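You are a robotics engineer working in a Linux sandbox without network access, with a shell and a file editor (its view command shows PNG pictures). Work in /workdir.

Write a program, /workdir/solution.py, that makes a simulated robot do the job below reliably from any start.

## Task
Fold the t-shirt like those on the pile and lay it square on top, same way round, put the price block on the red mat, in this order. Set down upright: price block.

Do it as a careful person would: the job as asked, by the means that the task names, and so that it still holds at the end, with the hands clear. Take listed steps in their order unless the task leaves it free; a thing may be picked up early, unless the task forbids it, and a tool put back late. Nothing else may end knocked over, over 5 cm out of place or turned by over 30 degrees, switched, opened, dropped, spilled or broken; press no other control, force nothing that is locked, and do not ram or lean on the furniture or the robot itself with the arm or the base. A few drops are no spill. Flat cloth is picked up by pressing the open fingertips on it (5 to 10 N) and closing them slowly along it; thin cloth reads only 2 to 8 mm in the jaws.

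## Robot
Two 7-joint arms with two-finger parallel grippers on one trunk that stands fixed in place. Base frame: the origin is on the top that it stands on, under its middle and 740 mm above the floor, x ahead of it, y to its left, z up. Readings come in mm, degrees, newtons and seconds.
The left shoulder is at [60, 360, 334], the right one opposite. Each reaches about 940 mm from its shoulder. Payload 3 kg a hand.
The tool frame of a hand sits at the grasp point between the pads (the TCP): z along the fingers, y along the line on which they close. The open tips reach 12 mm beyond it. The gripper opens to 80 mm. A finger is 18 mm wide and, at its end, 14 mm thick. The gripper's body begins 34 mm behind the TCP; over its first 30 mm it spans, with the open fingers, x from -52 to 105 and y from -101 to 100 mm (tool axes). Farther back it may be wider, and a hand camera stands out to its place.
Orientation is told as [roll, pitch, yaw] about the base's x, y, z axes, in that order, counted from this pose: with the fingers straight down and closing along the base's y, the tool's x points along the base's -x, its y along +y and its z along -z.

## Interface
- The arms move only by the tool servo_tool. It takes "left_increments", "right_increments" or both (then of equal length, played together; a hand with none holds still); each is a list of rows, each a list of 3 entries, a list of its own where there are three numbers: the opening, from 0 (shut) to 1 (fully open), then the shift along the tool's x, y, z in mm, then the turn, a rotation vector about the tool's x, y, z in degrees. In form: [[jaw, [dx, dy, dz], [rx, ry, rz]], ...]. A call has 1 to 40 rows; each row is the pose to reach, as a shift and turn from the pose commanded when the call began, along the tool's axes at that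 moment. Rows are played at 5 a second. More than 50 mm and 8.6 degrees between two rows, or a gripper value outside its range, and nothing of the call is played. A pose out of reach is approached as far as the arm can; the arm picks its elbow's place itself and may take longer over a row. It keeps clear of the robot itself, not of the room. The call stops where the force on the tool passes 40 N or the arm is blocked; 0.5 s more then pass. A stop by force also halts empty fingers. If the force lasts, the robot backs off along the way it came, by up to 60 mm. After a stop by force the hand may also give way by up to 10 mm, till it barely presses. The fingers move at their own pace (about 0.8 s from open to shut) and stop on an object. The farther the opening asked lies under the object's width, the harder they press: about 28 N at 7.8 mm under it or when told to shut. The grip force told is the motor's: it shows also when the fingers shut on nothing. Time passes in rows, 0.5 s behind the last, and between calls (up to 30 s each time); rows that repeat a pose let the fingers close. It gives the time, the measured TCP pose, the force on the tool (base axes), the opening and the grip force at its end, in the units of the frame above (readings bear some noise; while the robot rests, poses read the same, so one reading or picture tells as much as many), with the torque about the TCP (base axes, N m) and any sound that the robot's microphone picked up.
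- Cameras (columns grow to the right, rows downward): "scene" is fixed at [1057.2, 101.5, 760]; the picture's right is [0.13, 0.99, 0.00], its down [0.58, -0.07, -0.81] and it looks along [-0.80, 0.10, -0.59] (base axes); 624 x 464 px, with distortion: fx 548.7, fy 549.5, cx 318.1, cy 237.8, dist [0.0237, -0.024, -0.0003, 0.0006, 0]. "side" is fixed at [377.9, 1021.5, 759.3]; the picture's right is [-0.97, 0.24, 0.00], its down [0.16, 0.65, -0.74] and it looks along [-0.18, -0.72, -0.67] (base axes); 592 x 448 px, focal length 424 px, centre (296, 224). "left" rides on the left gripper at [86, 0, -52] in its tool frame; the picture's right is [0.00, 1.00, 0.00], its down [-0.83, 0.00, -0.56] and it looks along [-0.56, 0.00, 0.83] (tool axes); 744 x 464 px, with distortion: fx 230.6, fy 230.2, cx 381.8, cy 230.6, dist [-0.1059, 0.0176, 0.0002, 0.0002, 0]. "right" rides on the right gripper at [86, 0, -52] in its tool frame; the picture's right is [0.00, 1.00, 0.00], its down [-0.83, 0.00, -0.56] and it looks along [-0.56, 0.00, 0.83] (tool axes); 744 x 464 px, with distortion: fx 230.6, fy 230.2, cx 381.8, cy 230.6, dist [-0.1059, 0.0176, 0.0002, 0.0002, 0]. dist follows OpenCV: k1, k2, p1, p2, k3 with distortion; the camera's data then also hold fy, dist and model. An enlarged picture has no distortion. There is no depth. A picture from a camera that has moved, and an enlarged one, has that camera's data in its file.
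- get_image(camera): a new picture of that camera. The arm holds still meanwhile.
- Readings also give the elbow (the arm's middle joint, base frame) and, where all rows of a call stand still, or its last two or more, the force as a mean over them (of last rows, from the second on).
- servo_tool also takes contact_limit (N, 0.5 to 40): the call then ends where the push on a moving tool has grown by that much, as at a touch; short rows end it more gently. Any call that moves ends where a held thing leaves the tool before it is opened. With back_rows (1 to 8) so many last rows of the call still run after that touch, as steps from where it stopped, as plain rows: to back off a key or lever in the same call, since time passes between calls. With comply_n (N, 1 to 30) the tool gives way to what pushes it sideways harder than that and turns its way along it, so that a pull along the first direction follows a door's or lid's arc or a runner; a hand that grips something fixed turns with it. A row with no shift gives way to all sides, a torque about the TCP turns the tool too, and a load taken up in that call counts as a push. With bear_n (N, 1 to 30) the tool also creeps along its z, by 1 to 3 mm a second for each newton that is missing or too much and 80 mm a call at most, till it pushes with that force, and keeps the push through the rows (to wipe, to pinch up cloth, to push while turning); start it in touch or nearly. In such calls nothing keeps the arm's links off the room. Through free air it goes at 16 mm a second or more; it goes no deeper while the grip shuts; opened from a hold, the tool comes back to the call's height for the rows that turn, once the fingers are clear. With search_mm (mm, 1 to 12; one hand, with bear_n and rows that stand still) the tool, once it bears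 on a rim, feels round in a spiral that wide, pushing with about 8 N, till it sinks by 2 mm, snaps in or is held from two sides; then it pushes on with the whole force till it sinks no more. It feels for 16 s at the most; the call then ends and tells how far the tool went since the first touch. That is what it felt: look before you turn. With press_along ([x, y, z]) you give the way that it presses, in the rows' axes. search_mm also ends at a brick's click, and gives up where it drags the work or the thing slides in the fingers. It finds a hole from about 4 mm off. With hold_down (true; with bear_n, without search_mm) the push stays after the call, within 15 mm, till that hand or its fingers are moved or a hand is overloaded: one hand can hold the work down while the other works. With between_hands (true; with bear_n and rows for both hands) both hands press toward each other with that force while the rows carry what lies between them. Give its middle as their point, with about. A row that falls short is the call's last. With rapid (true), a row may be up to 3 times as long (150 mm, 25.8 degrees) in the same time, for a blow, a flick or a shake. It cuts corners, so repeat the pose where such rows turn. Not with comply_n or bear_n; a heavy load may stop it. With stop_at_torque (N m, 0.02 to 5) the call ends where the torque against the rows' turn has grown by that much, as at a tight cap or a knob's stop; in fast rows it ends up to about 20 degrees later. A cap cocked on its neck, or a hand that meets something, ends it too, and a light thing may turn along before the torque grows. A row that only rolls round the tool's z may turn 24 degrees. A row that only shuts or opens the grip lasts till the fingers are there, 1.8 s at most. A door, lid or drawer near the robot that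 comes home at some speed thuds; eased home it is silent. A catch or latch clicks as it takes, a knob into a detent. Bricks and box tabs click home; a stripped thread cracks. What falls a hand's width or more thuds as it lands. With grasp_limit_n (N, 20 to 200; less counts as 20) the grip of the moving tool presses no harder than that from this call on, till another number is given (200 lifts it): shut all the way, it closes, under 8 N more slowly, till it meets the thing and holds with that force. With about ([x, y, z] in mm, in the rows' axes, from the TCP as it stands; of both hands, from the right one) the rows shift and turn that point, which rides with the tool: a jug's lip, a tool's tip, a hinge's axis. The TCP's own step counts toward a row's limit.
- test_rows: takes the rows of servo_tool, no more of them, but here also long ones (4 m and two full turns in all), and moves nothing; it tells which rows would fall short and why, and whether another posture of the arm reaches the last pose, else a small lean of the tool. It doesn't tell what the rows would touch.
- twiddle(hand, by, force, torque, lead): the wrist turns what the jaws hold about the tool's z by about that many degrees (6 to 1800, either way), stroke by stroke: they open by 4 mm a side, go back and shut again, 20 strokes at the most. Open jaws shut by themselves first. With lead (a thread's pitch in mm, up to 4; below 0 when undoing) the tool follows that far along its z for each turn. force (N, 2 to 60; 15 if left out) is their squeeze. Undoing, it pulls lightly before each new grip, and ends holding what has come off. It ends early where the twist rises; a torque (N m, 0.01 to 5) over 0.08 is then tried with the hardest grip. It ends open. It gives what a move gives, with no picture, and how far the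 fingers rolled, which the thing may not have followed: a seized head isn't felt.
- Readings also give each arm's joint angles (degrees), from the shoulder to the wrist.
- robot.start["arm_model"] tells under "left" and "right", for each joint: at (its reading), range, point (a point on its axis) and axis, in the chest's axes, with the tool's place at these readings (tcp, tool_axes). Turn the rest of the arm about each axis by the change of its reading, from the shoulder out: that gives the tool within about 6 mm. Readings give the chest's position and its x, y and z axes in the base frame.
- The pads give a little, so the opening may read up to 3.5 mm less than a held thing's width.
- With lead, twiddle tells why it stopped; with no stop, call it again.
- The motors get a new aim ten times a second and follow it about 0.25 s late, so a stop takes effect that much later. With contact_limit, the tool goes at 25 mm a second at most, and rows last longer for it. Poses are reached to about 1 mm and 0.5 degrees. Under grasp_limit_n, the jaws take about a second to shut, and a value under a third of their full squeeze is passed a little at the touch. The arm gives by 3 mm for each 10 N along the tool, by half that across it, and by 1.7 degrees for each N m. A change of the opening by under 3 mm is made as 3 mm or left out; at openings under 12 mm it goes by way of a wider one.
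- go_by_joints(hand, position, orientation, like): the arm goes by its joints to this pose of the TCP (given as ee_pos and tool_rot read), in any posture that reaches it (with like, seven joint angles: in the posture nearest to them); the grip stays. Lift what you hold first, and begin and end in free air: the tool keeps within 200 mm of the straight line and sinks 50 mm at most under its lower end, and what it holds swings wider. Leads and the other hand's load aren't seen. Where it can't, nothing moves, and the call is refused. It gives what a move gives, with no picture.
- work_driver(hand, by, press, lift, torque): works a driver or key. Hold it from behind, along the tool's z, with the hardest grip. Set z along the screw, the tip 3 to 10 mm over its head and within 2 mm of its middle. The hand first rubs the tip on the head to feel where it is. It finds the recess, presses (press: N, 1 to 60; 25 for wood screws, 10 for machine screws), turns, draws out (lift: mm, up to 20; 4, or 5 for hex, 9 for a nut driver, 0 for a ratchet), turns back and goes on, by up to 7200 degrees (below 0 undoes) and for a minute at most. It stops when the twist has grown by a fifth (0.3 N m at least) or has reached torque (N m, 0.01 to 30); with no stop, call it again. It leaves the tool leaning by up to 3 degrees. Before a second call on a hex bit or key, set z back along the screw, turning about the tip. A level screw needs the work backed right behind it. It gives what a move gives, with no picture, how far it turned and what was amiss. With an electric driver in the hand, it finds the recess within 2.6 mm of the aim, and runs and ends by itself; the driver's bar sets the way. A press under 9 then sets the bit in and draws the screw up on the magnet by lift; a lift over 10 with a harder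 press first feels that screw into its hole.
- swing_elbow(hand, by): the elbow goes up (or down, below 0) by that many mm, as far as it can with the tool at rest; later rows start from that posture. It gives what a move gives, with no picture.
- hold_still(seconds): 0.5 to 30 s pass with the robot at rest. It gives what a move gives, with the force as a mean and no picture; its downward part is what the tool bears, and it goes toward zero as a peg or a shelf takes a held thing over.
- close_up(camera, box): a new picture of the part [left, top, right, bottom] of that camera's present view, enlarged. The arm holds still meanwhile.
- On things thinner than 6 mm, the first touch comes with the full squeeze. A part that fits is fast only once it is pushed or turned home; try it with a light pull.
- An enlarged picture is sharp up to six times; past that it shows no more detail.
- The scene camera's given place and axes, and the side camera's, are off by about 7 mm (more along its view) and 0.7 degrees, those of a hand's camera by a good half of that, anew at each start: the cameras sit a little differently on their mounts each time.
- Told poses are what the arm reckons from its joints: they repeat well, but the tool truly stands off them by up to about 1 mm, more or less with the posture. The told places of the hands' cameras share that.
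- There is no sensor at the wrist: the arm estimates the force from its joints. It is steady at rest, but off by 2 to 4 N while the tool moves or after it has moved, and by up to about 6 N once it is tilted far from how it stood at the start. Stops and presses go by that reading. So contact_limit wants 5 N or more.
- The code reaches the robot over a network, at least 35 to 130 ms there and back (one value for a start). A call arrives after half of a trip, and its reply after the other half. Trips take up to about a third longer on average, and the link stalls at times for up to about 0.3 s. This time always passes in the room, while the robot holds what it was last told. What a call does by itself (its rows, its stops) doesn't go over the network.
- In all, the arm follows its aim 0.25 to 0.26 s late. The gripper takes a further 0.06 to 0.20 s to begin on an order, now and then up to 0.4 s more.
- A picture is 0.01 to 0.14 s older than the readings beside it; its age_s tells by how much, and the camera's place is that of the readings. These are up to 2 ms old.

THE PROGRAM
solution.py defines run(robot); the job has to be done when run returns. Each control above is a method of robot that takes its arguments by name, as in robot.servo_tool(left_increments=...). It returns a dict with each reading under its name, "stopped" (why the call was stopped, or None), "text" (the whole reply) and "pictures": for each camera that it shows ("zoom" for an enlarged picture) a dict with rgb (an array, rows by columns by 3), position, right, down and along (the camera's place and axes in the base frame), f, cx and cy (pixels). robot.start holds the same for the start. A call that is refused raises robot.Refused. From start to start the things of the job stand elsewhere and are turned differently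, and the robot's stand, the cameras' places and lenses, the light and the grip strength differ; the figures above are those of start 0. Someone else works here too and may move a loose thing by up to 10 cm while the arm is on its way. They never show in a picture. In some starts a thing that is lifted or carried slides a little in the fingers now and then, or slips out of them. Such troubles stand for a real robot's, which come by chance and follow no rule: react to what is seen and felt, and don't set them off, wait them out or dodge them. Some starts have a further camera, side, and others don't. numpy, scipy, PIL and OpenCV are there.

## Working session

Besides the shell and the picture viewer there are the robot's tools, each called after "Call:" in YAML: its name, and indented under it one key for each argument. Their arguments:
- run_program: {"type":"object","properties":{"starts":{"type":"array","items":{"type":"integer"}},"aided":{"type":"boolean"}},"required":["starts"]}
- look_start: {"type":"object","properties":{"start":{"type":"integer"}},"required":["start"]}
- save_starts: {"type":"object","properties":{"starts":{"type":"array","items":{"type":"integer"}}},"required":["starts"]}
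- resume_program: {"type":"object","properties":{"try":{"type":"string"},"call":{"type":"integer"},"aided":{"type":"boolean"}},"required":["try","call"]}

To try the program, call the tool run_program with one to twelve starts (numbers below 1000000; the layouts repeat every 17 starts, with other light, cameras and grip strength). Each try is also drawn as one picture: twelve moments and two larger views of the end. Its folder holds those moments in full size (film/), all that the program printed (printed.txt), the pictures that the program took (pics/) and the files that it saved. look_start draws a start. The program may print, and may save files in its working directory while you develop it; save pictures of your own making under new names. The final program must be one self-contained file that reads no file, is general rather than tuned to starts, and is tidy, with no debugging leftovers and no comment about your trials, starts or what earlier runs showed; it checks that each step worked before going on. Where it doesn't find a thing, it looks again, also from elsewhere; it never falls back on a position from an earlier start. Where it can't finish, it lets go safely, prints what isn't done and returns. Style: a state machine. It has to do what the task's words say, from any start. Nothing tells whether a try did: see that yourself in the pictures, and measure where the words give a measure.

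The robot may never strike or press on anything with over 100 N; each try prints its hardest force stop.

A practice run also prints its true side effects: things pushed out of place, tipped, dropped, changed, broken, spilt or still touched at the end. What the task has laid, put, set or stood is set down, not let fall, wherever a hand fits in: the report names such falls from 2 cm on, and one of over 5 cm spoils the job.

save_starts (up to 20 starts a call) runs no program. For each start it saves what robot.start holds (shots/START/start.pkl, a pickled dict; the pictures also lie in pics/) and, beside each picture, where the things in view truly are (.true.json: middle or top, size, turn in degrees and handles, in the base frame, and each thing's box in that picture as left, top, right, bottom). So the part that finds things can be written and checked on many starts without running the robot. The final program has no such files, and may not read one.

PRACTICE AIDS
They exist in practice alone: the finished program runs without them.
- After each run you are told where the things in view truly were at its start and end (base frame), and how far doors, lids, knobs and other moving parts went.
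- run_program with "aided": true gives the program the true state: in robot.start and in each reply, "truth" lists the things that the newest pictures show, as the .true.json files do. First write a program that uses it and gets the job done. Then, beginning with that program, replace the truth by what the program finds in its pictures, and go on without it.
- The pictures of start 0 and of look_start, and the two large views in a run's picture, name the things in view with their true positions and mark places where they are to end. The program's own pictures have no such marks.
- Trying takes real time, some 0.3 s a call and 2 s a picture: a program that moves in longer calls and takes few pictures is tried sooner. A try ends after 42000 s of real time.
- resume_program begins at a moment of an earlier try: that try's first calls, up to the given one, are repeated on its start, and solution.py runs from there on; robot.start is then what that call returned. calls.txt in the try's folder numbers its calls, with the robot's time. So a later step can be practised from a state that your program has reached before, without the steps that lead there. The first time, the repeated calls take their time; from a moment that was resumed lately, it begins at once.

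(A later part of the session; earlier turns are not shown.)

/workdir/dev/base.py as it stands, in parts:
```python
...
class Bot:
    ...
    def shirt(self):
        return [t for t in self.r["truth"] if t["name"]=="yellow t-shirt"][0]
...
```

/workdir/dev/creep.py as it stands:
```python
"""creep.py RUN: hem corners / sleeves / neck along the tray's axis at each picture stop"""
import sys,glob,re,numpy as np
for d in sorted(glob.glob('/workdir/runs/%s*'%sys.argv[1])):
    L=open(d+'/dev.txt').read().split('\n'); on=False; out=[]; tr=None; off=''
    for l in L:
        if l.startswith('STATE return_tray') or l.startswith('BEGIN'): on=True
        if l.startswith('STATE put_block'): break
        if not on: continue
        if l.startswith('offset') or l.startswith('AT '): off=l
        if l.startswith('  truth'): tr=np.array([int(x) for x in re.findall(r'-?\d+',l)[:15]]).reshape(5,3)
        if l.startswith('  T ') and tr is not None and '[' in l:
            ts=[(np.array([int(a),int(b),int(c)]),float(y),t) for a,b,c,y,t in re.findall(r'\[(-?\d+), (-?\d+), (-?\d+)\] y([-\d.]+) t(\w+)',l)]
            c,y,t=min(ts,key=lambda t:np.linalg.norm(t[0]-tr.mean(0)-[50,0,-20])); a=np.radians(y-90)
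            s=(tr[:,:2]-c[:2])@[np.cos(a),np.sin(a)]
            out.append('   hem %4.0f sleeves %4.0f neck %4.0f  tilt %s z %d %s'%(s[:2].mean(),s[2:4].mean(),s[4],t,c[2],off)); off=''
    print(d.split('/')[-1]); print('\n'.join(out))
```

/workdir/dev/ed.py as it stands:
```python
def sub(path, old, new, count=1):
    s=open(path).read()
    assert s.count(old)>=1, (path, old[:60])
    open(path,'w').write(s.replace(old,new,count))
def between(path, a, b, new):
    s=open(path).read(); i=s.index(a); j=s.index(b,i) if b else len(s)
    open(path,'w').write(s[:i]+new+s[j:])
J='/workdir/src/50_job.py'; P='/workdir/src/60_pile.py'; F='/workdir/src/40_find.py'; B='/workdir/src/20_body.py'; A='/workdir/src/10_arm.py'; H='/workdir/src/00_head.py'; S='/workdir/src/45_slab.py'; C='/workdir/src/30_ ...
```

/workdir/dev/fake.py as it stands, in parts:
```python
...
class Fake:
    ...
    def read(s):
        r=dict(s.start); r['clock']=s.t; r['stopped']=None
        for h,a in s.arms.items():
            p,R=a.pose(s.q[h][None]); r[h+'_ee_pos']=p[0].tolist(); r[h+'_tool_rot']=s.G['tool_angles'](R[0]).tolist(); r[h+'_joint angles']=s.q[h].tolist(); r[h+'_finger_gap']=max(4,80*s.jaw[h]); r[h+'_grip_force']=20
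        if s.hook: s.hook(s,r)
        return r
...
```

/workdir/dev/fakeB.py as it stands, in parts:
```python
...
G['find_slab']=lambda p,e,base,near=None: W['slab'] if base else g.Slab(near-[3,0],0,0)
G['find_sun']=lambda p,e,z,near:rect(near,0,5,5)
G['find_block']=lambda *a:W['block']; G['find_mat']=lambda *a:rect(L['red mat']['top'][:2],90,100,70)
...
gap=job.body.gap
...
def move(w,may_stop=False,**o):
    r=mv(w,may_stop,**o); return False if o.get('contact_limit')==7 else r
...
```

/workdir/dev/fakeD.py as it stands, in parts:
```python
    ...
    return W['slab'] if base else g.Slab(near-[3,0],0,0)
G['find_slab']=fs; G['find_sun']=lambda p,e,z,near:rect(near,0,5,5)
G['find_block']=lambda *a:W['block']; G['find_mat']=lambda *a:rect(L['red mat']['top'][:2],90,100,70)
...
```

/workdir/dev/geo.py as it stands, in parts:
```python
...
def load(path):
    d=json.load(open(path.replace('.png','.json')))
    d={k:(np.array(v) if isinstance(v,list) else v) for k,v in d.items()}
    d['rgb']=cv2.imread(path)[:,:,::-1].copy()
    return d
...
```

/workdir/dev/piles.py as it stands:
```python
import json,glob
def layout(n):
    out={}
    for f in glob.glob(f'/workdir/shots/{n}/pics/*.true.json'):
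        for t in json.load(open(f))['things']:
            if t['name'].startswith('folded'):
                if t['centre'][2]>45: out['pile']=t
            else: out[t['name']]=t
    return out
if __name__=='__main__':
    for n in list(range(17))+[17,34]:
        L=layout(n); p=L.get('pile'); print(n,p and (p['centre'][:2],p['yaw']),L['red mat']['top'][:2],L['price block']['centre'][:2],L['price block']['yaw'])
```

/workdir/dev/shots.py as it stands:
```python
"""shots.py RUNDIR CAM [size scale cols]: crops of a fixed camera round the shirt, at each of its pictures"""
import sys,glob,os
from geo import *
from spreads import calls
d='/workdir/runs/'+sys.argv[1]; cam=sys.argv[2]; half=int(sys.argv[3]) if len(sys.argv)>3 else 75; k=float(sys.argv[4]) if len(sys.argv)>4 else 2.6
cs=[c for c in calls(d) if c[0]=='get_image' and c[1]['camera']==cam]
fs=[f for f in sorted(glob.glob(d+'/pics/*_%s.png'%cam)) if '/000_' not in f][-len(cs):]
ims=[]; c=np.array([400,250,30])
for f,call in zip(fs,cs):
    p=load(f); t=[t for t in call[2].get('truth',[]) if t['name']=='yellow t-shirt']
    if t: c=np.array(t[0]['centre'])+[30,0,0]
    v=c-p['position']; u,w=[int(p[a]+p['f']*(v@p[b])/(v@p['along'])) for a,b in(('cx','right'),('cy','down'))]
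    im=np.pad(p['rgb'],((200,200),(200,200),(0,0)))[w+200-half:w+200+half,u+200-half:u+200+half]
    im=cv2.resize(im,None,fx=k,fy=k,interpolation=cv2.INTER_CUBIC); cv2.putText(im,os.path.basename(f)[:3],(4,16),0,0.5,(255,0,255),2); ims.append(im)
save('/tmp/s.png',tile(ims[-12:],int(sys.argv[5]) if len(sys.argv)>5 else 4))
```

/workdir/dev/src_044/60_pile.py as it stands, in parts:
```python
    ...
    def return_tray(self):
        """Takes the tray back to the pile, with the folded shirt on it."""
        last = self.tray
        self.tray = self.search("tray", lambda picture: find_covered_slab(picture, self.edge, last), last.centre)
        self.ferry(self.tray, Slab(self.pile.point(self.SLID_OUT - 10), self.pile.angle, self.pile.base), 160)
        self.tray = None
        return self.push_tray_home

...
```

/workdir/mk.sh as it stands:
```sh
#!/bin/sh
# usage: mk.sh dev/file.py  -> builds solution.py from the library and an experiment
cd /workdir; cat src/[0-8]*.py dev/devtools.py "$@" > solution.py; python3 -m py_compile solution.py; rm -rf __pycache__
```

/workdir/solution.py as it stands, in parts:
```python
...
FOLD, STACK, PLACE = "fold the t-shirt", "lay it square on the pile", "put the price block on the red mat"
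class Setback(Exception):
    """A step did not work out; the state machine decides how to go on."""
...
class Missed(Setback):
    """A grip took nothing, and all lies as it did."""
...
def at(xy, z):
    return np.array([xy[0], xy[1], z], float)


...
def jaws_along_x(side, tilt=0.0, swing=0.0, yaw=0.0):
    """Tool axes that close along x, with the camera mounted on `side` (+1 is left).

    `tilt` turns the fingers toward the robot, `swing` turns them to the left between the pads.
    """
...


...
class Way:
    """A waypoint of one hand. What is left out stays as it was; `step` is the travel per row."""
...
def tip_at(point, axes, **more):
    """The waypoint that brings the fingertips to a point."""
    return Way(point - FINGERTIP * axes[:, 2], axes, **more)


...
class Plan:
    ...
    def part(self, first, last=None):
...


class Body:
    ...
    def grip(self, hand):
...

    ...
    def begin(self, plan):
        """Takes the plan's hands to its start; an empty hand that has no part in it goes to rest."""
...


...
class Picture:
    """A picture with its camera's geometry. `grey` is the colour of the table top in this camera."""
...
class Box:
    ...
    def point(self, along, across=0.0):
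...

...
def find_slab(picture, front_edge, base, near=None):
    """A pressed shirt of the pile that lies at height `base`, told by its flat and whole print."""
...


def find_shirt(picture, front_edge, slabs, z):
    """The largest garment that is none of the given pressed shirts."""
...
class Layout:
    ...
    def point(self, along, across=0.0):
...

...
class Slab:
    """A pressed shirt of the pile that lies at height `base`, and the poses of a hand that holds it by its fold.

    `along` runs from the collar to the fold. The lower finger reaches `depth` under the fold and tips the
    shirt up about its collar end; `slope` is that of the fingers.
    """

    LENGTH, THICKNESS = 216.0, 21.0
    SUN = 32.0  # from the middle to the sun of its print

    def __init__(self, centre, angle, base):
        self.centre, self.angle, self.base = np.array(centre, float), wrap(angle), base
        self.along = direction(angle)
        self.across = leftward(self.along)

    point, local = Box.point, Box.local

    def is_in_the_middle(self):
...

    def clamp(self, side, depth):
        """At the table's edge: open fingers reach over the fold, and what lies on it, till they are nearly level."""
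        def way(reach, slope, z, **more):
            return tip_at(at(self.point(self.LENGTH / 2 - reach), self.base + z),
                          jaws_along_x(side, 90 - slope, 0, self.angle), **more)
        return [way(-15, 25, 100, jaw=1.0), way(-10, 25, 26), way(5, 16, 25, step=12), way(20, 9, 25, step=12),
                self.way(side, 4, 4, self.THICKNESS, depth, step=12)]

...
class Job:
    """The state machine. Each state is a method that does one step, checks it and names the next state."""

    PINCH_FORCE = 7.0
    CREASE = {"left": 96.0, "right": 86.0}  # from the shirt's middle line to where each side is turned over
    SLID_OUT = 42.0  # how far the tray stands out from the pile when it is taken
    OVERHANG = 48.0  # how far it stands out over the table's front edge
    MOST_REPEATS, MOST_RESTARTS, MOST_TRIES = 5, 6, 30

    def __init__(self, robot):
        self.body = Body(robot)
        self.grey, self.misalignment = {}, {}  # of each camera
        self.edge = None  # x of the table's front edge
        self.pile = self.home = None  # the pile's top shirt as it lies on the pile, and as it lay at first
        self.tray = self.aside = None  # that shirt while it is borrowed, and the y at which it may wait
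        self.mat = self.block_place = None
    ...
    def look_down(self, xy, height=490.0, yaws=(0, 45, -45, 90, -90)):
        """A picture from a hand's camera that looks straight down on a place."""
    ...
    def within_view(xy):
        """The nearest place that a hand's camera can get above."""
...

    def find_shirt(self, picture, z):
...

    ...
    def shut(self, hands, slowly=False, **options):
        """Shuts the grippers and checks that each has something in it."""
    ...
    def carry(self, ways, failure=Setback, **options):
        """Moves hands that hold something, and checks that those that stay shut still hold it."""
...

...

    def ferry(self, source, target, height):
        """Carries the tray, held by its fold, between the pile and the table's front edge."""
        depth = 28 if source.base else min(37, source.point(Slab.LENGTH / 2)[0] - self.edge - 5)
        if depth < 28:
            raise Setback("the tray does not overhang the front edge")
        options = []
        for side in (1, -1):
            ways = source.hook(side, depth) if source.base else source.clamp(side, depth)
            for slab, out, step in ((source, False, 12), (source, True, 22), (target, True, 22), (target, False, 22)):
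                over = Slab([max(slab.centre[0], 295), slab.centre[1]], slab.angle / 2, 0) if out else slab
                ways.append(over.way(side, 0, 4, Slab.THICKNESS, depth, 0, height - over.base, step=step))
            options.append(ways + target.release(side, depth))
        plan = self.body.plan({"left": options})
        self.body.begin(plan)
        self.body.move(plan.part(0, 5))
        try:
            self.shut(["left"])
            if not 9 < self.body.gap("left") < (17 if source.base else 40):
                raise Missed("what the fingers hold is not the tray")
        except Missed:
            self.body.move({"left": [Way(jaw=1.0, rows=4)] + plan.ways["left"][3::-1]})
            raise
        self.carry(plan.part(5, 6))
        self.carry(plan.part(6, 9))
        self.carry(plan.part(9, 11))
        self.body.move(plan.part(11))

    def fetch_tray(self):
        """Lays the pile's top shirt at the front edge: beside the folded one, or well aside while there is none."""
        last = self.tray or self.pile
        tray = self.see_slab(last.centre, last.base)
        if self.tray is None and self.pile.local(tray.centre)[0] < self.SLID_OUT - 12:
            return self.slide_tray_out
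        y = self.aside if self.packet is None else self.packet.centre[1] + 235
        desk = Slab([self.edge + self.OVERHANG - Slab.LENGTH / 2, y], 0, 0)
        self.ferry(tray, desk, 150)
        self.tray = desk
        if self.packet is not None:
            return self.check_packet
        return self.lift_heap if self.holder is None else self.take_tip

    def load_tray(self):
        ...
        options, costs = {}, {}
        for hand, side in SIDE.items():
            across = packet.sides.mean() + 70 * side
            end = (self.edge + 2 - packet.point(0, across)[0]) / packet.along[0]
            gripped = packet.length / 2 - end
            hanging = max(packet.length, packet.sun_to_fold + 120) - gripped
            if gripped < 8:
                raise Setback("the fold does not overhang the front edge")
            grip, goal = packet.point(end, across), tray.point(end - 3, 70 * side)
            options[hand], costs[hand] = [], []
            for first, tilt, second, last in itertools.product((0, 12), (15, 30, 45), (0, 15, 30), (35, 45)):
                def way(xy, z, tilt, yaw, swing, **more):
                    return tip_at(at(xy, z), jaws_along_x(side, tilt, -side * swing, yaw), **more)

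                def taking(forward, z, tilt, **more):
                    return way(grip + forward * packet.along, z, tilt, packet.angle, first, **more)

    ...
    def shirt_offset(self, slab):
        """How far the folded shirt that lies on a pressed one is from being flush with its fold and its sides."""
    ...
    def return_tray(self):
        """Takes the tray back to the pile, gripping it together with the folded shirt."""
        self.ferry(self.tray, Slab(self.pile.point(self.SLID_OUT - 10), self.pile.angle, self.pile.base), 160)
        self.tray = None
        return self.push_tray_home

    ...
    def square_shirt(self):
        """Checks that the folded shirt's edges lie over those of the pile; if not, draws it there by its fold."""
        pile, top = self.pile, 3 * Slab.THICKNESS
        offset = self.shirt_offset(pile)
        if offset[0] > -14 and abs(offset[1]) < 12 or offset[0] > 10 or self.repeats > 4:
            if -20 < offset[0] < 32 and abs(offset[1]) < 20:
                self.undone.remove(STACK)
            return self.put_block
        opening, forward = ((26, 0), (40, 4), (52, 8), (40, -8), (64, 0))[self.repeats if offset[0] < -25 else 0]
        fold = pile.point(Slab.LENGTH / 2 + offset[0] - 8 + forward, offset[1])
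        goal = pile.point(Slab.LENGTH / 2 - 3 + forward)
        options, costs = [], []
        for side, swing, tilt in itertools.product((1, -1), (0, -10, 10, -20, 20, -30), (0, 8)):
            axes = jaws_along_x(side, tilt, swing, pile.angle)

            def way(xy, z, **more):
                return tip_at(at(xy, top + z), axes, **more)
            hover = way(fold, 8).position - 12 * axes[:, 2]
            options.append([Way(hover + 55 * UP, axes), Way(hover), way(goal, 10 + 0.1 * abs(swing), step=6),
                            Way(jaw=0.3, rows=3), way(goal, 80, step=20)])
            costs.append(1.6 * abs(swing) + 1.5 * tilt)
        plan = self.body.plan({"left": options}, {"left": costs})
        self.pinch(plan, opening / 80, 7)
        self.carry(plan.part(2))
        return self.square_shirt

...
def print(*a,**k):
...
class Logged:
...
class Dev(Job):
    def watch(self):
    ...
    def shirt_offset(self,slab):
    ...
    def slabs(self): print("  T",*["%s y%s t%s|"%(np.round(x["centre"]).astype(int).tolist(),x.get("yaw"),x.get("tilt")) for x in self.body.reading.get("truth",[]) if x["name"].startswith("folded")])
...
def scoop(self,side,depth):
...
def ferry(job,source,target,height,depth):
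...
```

Call:
resume_program:
  try: "044_start118"
  call: 144
  aided: true

```text
start 118: the program ran to its end; ended at 372 s after 35 calls; force stops 1, the hardest at 54 N; side effects: none; picture: runs/048_start118/film.png
truly, at the start (base frame, mm): yellow t-shirt middle [290.0, -196.0, 26.0], its own corners (two of the hem, then the upper outer ends) [[274.0, -185.0, 1.0], [293.0, -249.0, 1.0], [305.0, -289.0, 5.0], [244.0, -108.0, 1.0]], the middle of its top edge [262.0, -307.0, 1.0], 24% lying open; price block middle [334.0, 724.0, 18.0], turned 92.0 degrees; red mat top [397.0, 465.0, 3.0], turned 90.0 degrees; folded yellow t-shirt middle [178.0, 539.0, 52.0], turned 78.0 degrees; folded yellow t-shirt middle [177.0, 554.0, 31.0], turned 79.0 degrees; folded yellow t-shirt middle [171.0, 547.0, 10.0], turned 77.0 degrees
truly, at the end (base frame, mm): yellow t-shirt middle [190.0, 537.0, 76.0], its own corners (two of the hem, then the upper outer ends) [[128.0, 525.0, 75.0], [127.0, 594.0, 75.0], [137.0, 560.0, 73.0], [132.0, 586.0, 73.0]], the middle of its top edge [81.0, 567.0, 64.0], 27% lying open; price block middle [334.0, 724.0, 18.0], turned 92.0 degrees; red mat top [397.0, 465.0, 3.0], turned 90.0 degrees; folded yellow t-shirt middle [180.0, 543.0, 52.0], turned 79.0 degrees; folded yellow t-shirt middle [169.0, 555.0, 31.0], turned 80.0 degrees; folded yellow t-shirt middle [164.0, 549.0, 10.0], turned 77.0 degrees
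```

```bash
cd /workdir/dev; grep '^  #\|^offset\|^PLAN' ../runs/048_start118/dev.txt | cut -c1-140; python3 creep.py 048; grep '^  T' ../runs/048_start118/dev.txt | cut -c1-110; python3 shots.py 048_start118 scene; ls ../runs/048_start118/pics | grep -c side
```

```text
PLAN ferry 25 {'l': 0}
  #1 go_by t=335 (+2.6, real 2) L [580, 252, 97] [-45, 0, -90] F[-1, 0, 0] gap 79.9/0.1 
  #2 servo t=337 (+2.0, real 9) L [550, 253, -8] [-60, 0, -90] F[1, 2, 0] gap 29.9/0.3 
  #5 servo t=339 (+1.8, real 15) L [543, 253, 14] [-62, 0, -90] F[-1, 1, -2] gap 29.9/0.1 
  #8 servo t=342 (+2.9, real 30) L [505, 254, 24] [-86, 0, -90] F[0, 1, 0] gap 29.9/0.0 
  #11 servo t=344 (+1.8, real 15) L [505, 254, 24] [-86, 0, -90] F[-1, 1, 0] gap 13.7/22.7 
  #14 servo t=347 (+3.4, real 35) L [506, 253, 171] [-90, 0, -90] F[1, 0, 0] gap 13.7/23.4 
  #17 servo t=352 (+4.5, real 55) L [299, 514, 170] [-90, 0, -102] F[1, 3, 0] gap 13.7/22.7 
  #20 servo t=354 (+2.4, real 25) L [289, 516, 106] [-74, 0, -102] F[0, 1, 1] gap 13.7/23.2 
  #23 servo t=358 (+4.0, real 50) L [305, 512, 56] [-48, 0, -102] F[-1, 2, 0] gap 39.6/0.1 
  #26 servo t=361 (+2.4, real 19) L [363, 500, 168] [-48, 0, -102] F[-1, 2, -1] gap 39.6/0.1 
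PLAN push_tray_home 35 {'l': 0}
  #29 go_by t=362 (+1.4, real 1) L [418, 525, 280] [-48, 0, -102] F[0, 1, -1] gap 39.6/0.0 
  #30 go_by t=365 (+3.0, real 2) L [380, 496, 132] [0, 30, -12] F[0, 1, -1] gap 39.6/0.1 
  #31 servo t=369 (+4.0, real 18) L [341, 504, 153] [0, 30, -12] F[-1, 1, -2] gap 79.6/0.0 
  #32 go_by t=371 (+2.2, real 2) L [222, 538, 400] [0, 34, 0] F[0, 2, 0] gap 79.6/0.1 
offset [8. 1.]
048_start118
   hem  -50 sleeves  -46 neck  -95  tilt 0 z 10 AT touch
   hem  -50 sleeves  -46 neck  -95  tilt 0 z 10 AT risen
   hem  -51 sleeves  -47 neck  -95  tilt 3 z 15 AT in
   hem  -53 sleeves  -48 neck  -98  tilt 5 z 16 AT shut
   hem  -53 sleeves  -48 neck  -98  tilt 1 z 170 AT lifted
   hem  -55 sleeves  -50 neck -101  tilt 1 z 169 AT over
   hem  -59 sleeves  -54 neck -100  tilt 16 z 79 AT down
   hem  -55 sleeves  -50 neck -101  tilt 0 z 52 AT laid
   hem  -55 sleeves  -50 neck -101  tilt 0 z 52 AT free
   hem  -42 sleeves  -37 neck  -89  tilt 0 z 31 offset [8. 1.]
  T [413, 257, 10] y88.0 t0|
  T [413, 257, 10] y88.0 t0|
  T [411, 257, 15] y88.0 t3| [177, 554, 31] y79.0 t0| [171, 547, 10] y77.0 t0|
  T [410, 257, 16] y88.0 t5| [177, 554, 31] y79.0 t0| [171, 547, 10] y77.0 t0|
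  T [410, 257, 170] y88.0 t1|
  T [206, 538, 169] y76.0 t1| [177, 554, 31] y79.0 t0| [171, 547, 10] y77.0 t0|
  T [199, 539, 79] y76.0 t16| [177, 554, 31] y79.0 t0| [171, 547, 10] y77.0 t0|
  T [206, 538, 52] y76.0 t0| [177, 554, 31] y79.0 t0| [171, 547, 10] y77.0 t0|
  T [206, 538, 52] y76.0 t0| [177, 554, 31] y79.0 t0| [171, 547, 10] y77.0 t0|
  T [180, 543, 52] y79.0 t0| [169, 555, 31] y80.0 t0| [164, 549, 10] y77.0 t0|
20
```

View /tmp/s.png

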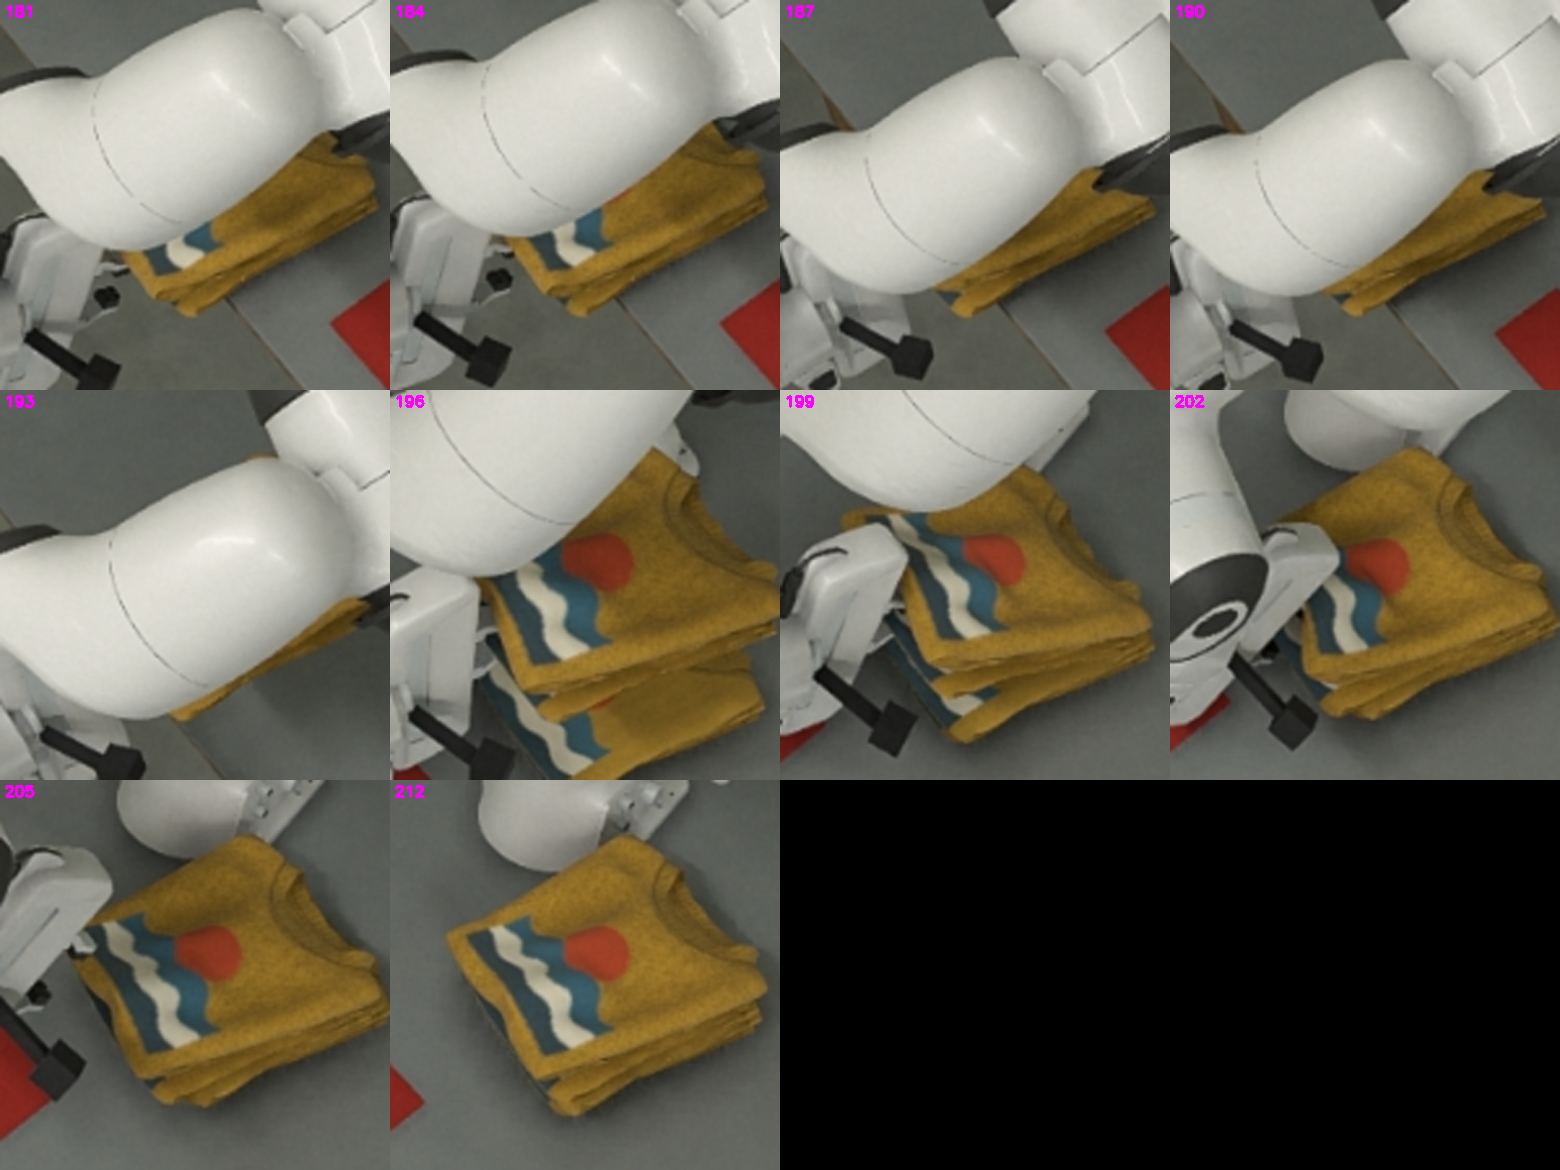

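```bash
cd /workdir; grep -h -A3 'PLAN ferry' runs/044_*/dev.txt runs/037_*/dev.txt | grep -o 'gap 1[0-9]\.[0-9]' | sort | uniq -c | tr '\n' ' '; grep -h -A4 'PLAN ferry' runs/03[0-7]_*/dev.txt runs/044_*/dev.txt | grep -o 'gap 1[0-9]\.[0-9]' | sort | uniq -c | tr '\n' ' '; cd dev; python3 - <<'E'
from ed import *
between(S,'    def clamp(self',None,'''    def scoop(self, side, depth):
        """At the table's edge: the upper finger rises along the fold, lifts what overhangs it and slides in under that."""
        def way(reach, z, slope, **more):
            axes = jaws_along_x(side, 90 - slope, 0, self.angle)
            upper_tip = at(self.point(self.LENGTH / 2 - reach), self.base + z)
            return tip_at(upper_tip - 15 * axes[:, 1] * np.sign(axes[2, 1]), axes, **more)
        return [way(-36, 100, 45, jaw=30 / 80), way(-32, 0, 45), way(-7, -2, 30, step=10), way(-7, 9, 30, step=6),
                way(0, 22, 28, step=5), way(14, 24, 14, step=5), way(depth, 24, 3, step=6),
                self.way(side, 4, 4, self.THICKNESS, depth, step=6)]

    def release(self, side, depth):
        """The collar end is set down, then half-open fingers let the fold down and come away from it."""
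        slope, tipped, opening, last = (42, 16, 42, 11) if self.base else (25, 10, 42, 16)
        return [self.way(side, tipped, tipped, self.THICKNESS, depth, 0, 25, step=12),
                self.way(side, tipped, tipped, self.THICKNESS, depth, step=8),
                Way(jaw=0.35), Way(jaw=opening / 80, rows=2),
                self.way(side, 0.4 * tipped, (slope + tipped) / 2, opening, (depth + last) / 2, step=6),
                self.way(side, 0, slope, opening, last, 0, -2, step=5), Way(),
                self.way(side, 0, slope, opening, last, 45, -2, step=10),
                self.way(side, 0, slope, opening, last, 60, 110)]

''')
sub(S,'"""At the table\'s edge: the upper finger rises along the fold, lifts what overhangs it and slides in under that."""','"""At the table\'s edge: the upper finger rises along the fold and slides in under what overhangs it."""')
between(P,'    def ferry(self','    def fetch_tray','''    def ferry(self, source, target, height):
        """Carries the tray between the pile and the table's front edge, by its fold and with no cloth in the grip."""
        if source.base:
            take, depth = source.hook, 28
        else:
            source = Slab(source.point(-self.NUDGE), source.angle, 0)
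            take, depth = source.scoop, min(31, source.point(Slab.LENGTH / 2)[0] - self.edge - 5)
        if depth < 25:
            raise Setback("the tray does not overhang the front edge")
        options = []
        for side in (1, -1):
            ways = take(side, depth)
            for slab, out, step in ((source, False, 12), (source, True, 22), (target, True, 22), (target, False, 22)):
                over = Slab([max(slab.centre[0], 295), slab.centre[1]], slab.angle / 2, 0) if out else slab
                ways.append(over.way(side, 0, 4, Slab.THICKNESS, depth, 0, height - over.base, step=step))
            options.append(ways + target.release(side, depth))
        plan, held = self.body.plan({"left": options}), len(take(1, depth))
        self.body.begin(plan)
        self.body.move(plan.part(0, held))
        try:
            self.shut(["left"])
            if abs(self.body.gap("left") - Slab.SQUEEZED) > 3:
                raise Missed("the fingers do not hold the tray alone")
        except Missed:
            back = plan.ways["left"][held - 2::-1]
            self.body.move({"left": [Way(jaw=back[-1].jaw, rows=4)] + back})
            raise
        self.carry(plan.part(held, held + 1))
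        self.carry(plan.part(held + 1, held + 4))
        self.carry(plan.part(held + 4, held + 6))
        self.body.move(plan.part(held + 6))

''')
sub(S,'    LENGTH, THICKNESS = 216.0, 21.0\n','    LENGTH, THICKNESS = 216.0, 21.0\n    SQUEEZED = 13.5  # what it reads in the jaws\n')
sub(J,'''    MOST_REPEATS, MOST''','''    NUDGE = 8.0  # how far it is pushed back from there before it is gripped
    JUT = 7.0  # how far the folded shirt is laid out over its fold, so that a finger can lift it
    MOST_REPEATS, MOST''')
sub(P,'tray.point(end - 3, 70 * side)','tray.point(Slab.LENGTH / 2 + self.JUT - gripped, 70 * side)')
sub(P,'''"""Takes the tray back to the pile, gripping it together with the folded shirt."""''','''"""Takes the tray back to the pile, with the folded shirt on it."""''')
sub(P,'''            if -20 < offset[0] < 32 and abs(offset[1]) < 20:
                self.undone.remove(STACK)
''','''            stray = self.find_shirt(self.look_down(self.within_view(pile.centre)), 8.0)
            if stray is None and -20 < offset[0] < 30 and abs(offset[1]) < 20:
                self.undone.remove(STACK)
''')
E
cd ..; ./mk.sh; cd dev; cat > /tmp/st.py <<'E'
import sys,glob,os; sys.path.insert(0,'/workdir/dev')
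from geo import *
G={}; exec(open('/workdir/solution.py').read(),G); g=type('g',(),G)
for d in sorted(glob.glob('/workdir/runs/038_*')+glob.glob('/workdir/runs/047_*')+glob.glob('/workdir/runs/044_*')):
    fs=sorted(f for f in glob.glob(d+'/pics/*_left.png') if '/000_' not in f); grey=g.Picture(load(fs[0])).grey; first=None
    for f in fs[:9]:
        p=load(f); s=g.find_slab(g.Picture(p,grey),500,42)
        if s is not None and (first is None or np.linalg.norm(p['position'][:2]-s.centre)<best): first=s; best=np.linalg.norm(p['position'][:2]-s.centre)
    cand=[f for f in fs[16:] if load(f)['position'][2]>400 and np.linalg.norm(load(f)['position'][:2]-[max(first.centre[0],170),first.centre[1]])<15]
    if not cand: print(d[-12:],'-',end='; '); continue
    s=g.find_shirt(g.Picture(load(cand[-1]),grey),482,[first],8.0); print(d[-12:],s and (s.centre.round(),int(s.area)),end='; ')
E
python3 /tmp/st.py; echo; for n in 0 3 5 8 12 13 16; do sed -i "s/^G\['find_sun'\]=lambda p,e,z,near:rect(near,0,5,5)$/&; G['find_shirt']=lambda *a:None/" fakeB.py; python3 fakeB.py $n 2>&1 | grep -v 'square_shirt\|block' | tail -8 | tr '\n' ';'; echo; done
```

```text
      1 gap 12.5       1 gap 12.8       4 gap 13.2       2 gap 13.3       6 gap 13.4       3 gap 13.5       2 gap 13.6       3 gap 13.7       1 gap 13.8       4 gap 13.9       1 gap 14.1       2 gap 12.5       1 gap 12.6       1 gap 12.7       2 gap 12.8       3 gap 12.9       5 gap 13.0       1 gap 13.1      29 gap 13.2      22 gap 13.3      22 gap 13.4      23 gap 13.5       8 gap 13.6       9 gap 13.7       8 gap 13.8      10 gap 13.9       2 gap 14.0       2 gap 14.1 038_start100 None; 038_start101 None; 038_start102 None; 038_start103 None; 038_start104 None; 038_start105 None; 038_start106 None; 038_start107 None; 038_start108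 None; 038_start109 -; 038_start110 None; 038_start111 None; 044_start112 None; 044_start113 None; 044_start114 -; 044_start115 -; 044_start116 None; 044_start117 -; 044_start118 -; 044_start119 None; 044_start120 None; 044_start121 None; 044_start126 None; 044_start128 -; 047_start129 None; 047_start131 None; 047_start132 None; 047_start133 (array([285., 231.]), 26928); 047_start135 None; 047_start136 None; 047_start139 (array([331., 291.]), 21720); 047_start141 (array([353., 460.]), 35600); 047_start142 None; 047_start143 None; 047_start144 None; 047_start145 None; 
LAYOUT 0;
LAYOUT 3;
LAYOUT 5;
     !! clearance {'left': 9, 'between': 454};     !! clearance {'left': 8, 'between': 454};     !! clearance {'left': 7, 'between': 454};     !! clearance {'left': 7, 'between': 454};     !! clearance {'left': 7, 'between': 454};     !! clearance {'left': 7, 'between': 454};     !! clearance {'left': 7, 'between': 454};     !! clearance {'left': 9, 'between': 454};
LAYOUT 12;
LAYOUT 13;     !! clearance {'left': 7, 'between': 229};
LAYOUT 16;
```

```bash
cd /workdir; cat > dev/e30.py <<'E'
class Exp(Dev):
    def shut(self,*a,**k):
        f=sys._getframe(1).f_code.co_name=="ferry" and self.tray is not None
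        try: return super().shut(*a,**k)
        finally:
            if f: print("AT shut",self.body.gap("left")); self.watch()
    def return_tray(self):
        if self.holder is None: self.shirt_offset(self.tray)
        return super().return_tray()
    def push_tray_home(self):
        print("AT laid"); self.watch(); self.slabs(); return super().push_tray_home()
    def square_shirt(self):
        print("AT home"); self.watch(); self.slabs(); return super().square_shirt()
def run(robot):
    job=Exp(Logged(robot)); job.MOST_RESTARTS=2; job.MOST_TRIES=9; job.MOST_REPEATS=3
    job.JUT=(2.0,7.0,12.0)[int(abs(robot.start["left_ee_pos"][0])*10+abs(robot.start["right_ee_pos"][1])*10)%3]; print("JUT",job.JUT)
    try: job.run()
    except Exception:
        import traceback; print(traceback.format_exc())
    print("END"); job.watch()
E
./mk.sh dev/e30.py; cd dev; cat > /tmp/nr.py <<'E'
import sys; sys.path.insert(0,'/workdir/dev')
from fake import *
G={}; exec(open('/workdir/solution.py').read(),G); G['print']=lambda *a:print(a[2],end=' '); g=type('g',(),G)
os.chdir('/tmp')
for n,edge,pile in ((13,482,(214,557,-28)),(9,482,(219,36,-19)),(3,432,(167,654,19)),(2,432,(64,597,1))):
 for y in (200,240,280,400,480):
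  print('|',n,y,end=': ')
  for dx,a in ((-5,0),(0,-4),(5,4),(10,0),(15,0)):
    f=Fake(G,n); job=g.Job(f); job.edge=job.body.room.front_edge=edge; job.body.TIGHTEST=-9999
    job.body.begin=lambda p:1/0
    P=g.Slab(pile[:2],pile[2],42)
    try: job.ferry(g.Slab([edge-60+dx,y],a,0),g.Slab(P.point(32),P.angle,42),160)
    except ZeroDivisionError: pass
    except g.Setback as e: print('X',end=' ')
 print()
E
python3 /tmp/nr.py; sed -i "s/^G\['find_slab'\]=fs; /G['find_shirt']=lambda *a:None; &/" fakeD.py; python3 fakeD.py 1 3 2>&1 | grep 'ferry\|SETB\|fold the\|Error' | tr '\n' ';'
```

```text
| 13 200: 25 25 25 25 25 | 13 240: 25 25 25 25 25 | 13 280: 25 25 25 25 25 | 13 400: 25 25 25 25 25 | 13 480: 25 25 25 25 25 
| 9 200: 25 25 25 25 25 | 9 240: 25 25 25 25 25 | 9 280: 25 25 25 25 25 | 9 400: 25 25 25 25 25 | 9 480: 25 25 25 25 25 
| 3 200: 25 25 25 25 25 | 3 240: 25 25 25 25 25 | 3 280: 25 25 25 25 25 | 3 400: 25 25 25 25 25 | 3 480: 25 25 25 25 25 
| 2 200: 25 25 25 25 25 | 2 240: 25 25 25 25 25 | 2 280: 25 25 25 25 25 | 2 400: 25 25 25 25 25 | 2 480: 25 25 25 25 25 
    PLAN ferry 35 {'l': 0};    PLAN ferry 35 {'l': 1};    PLAN ferry 25 {'l': 1};['fold the t-shirt'];
```

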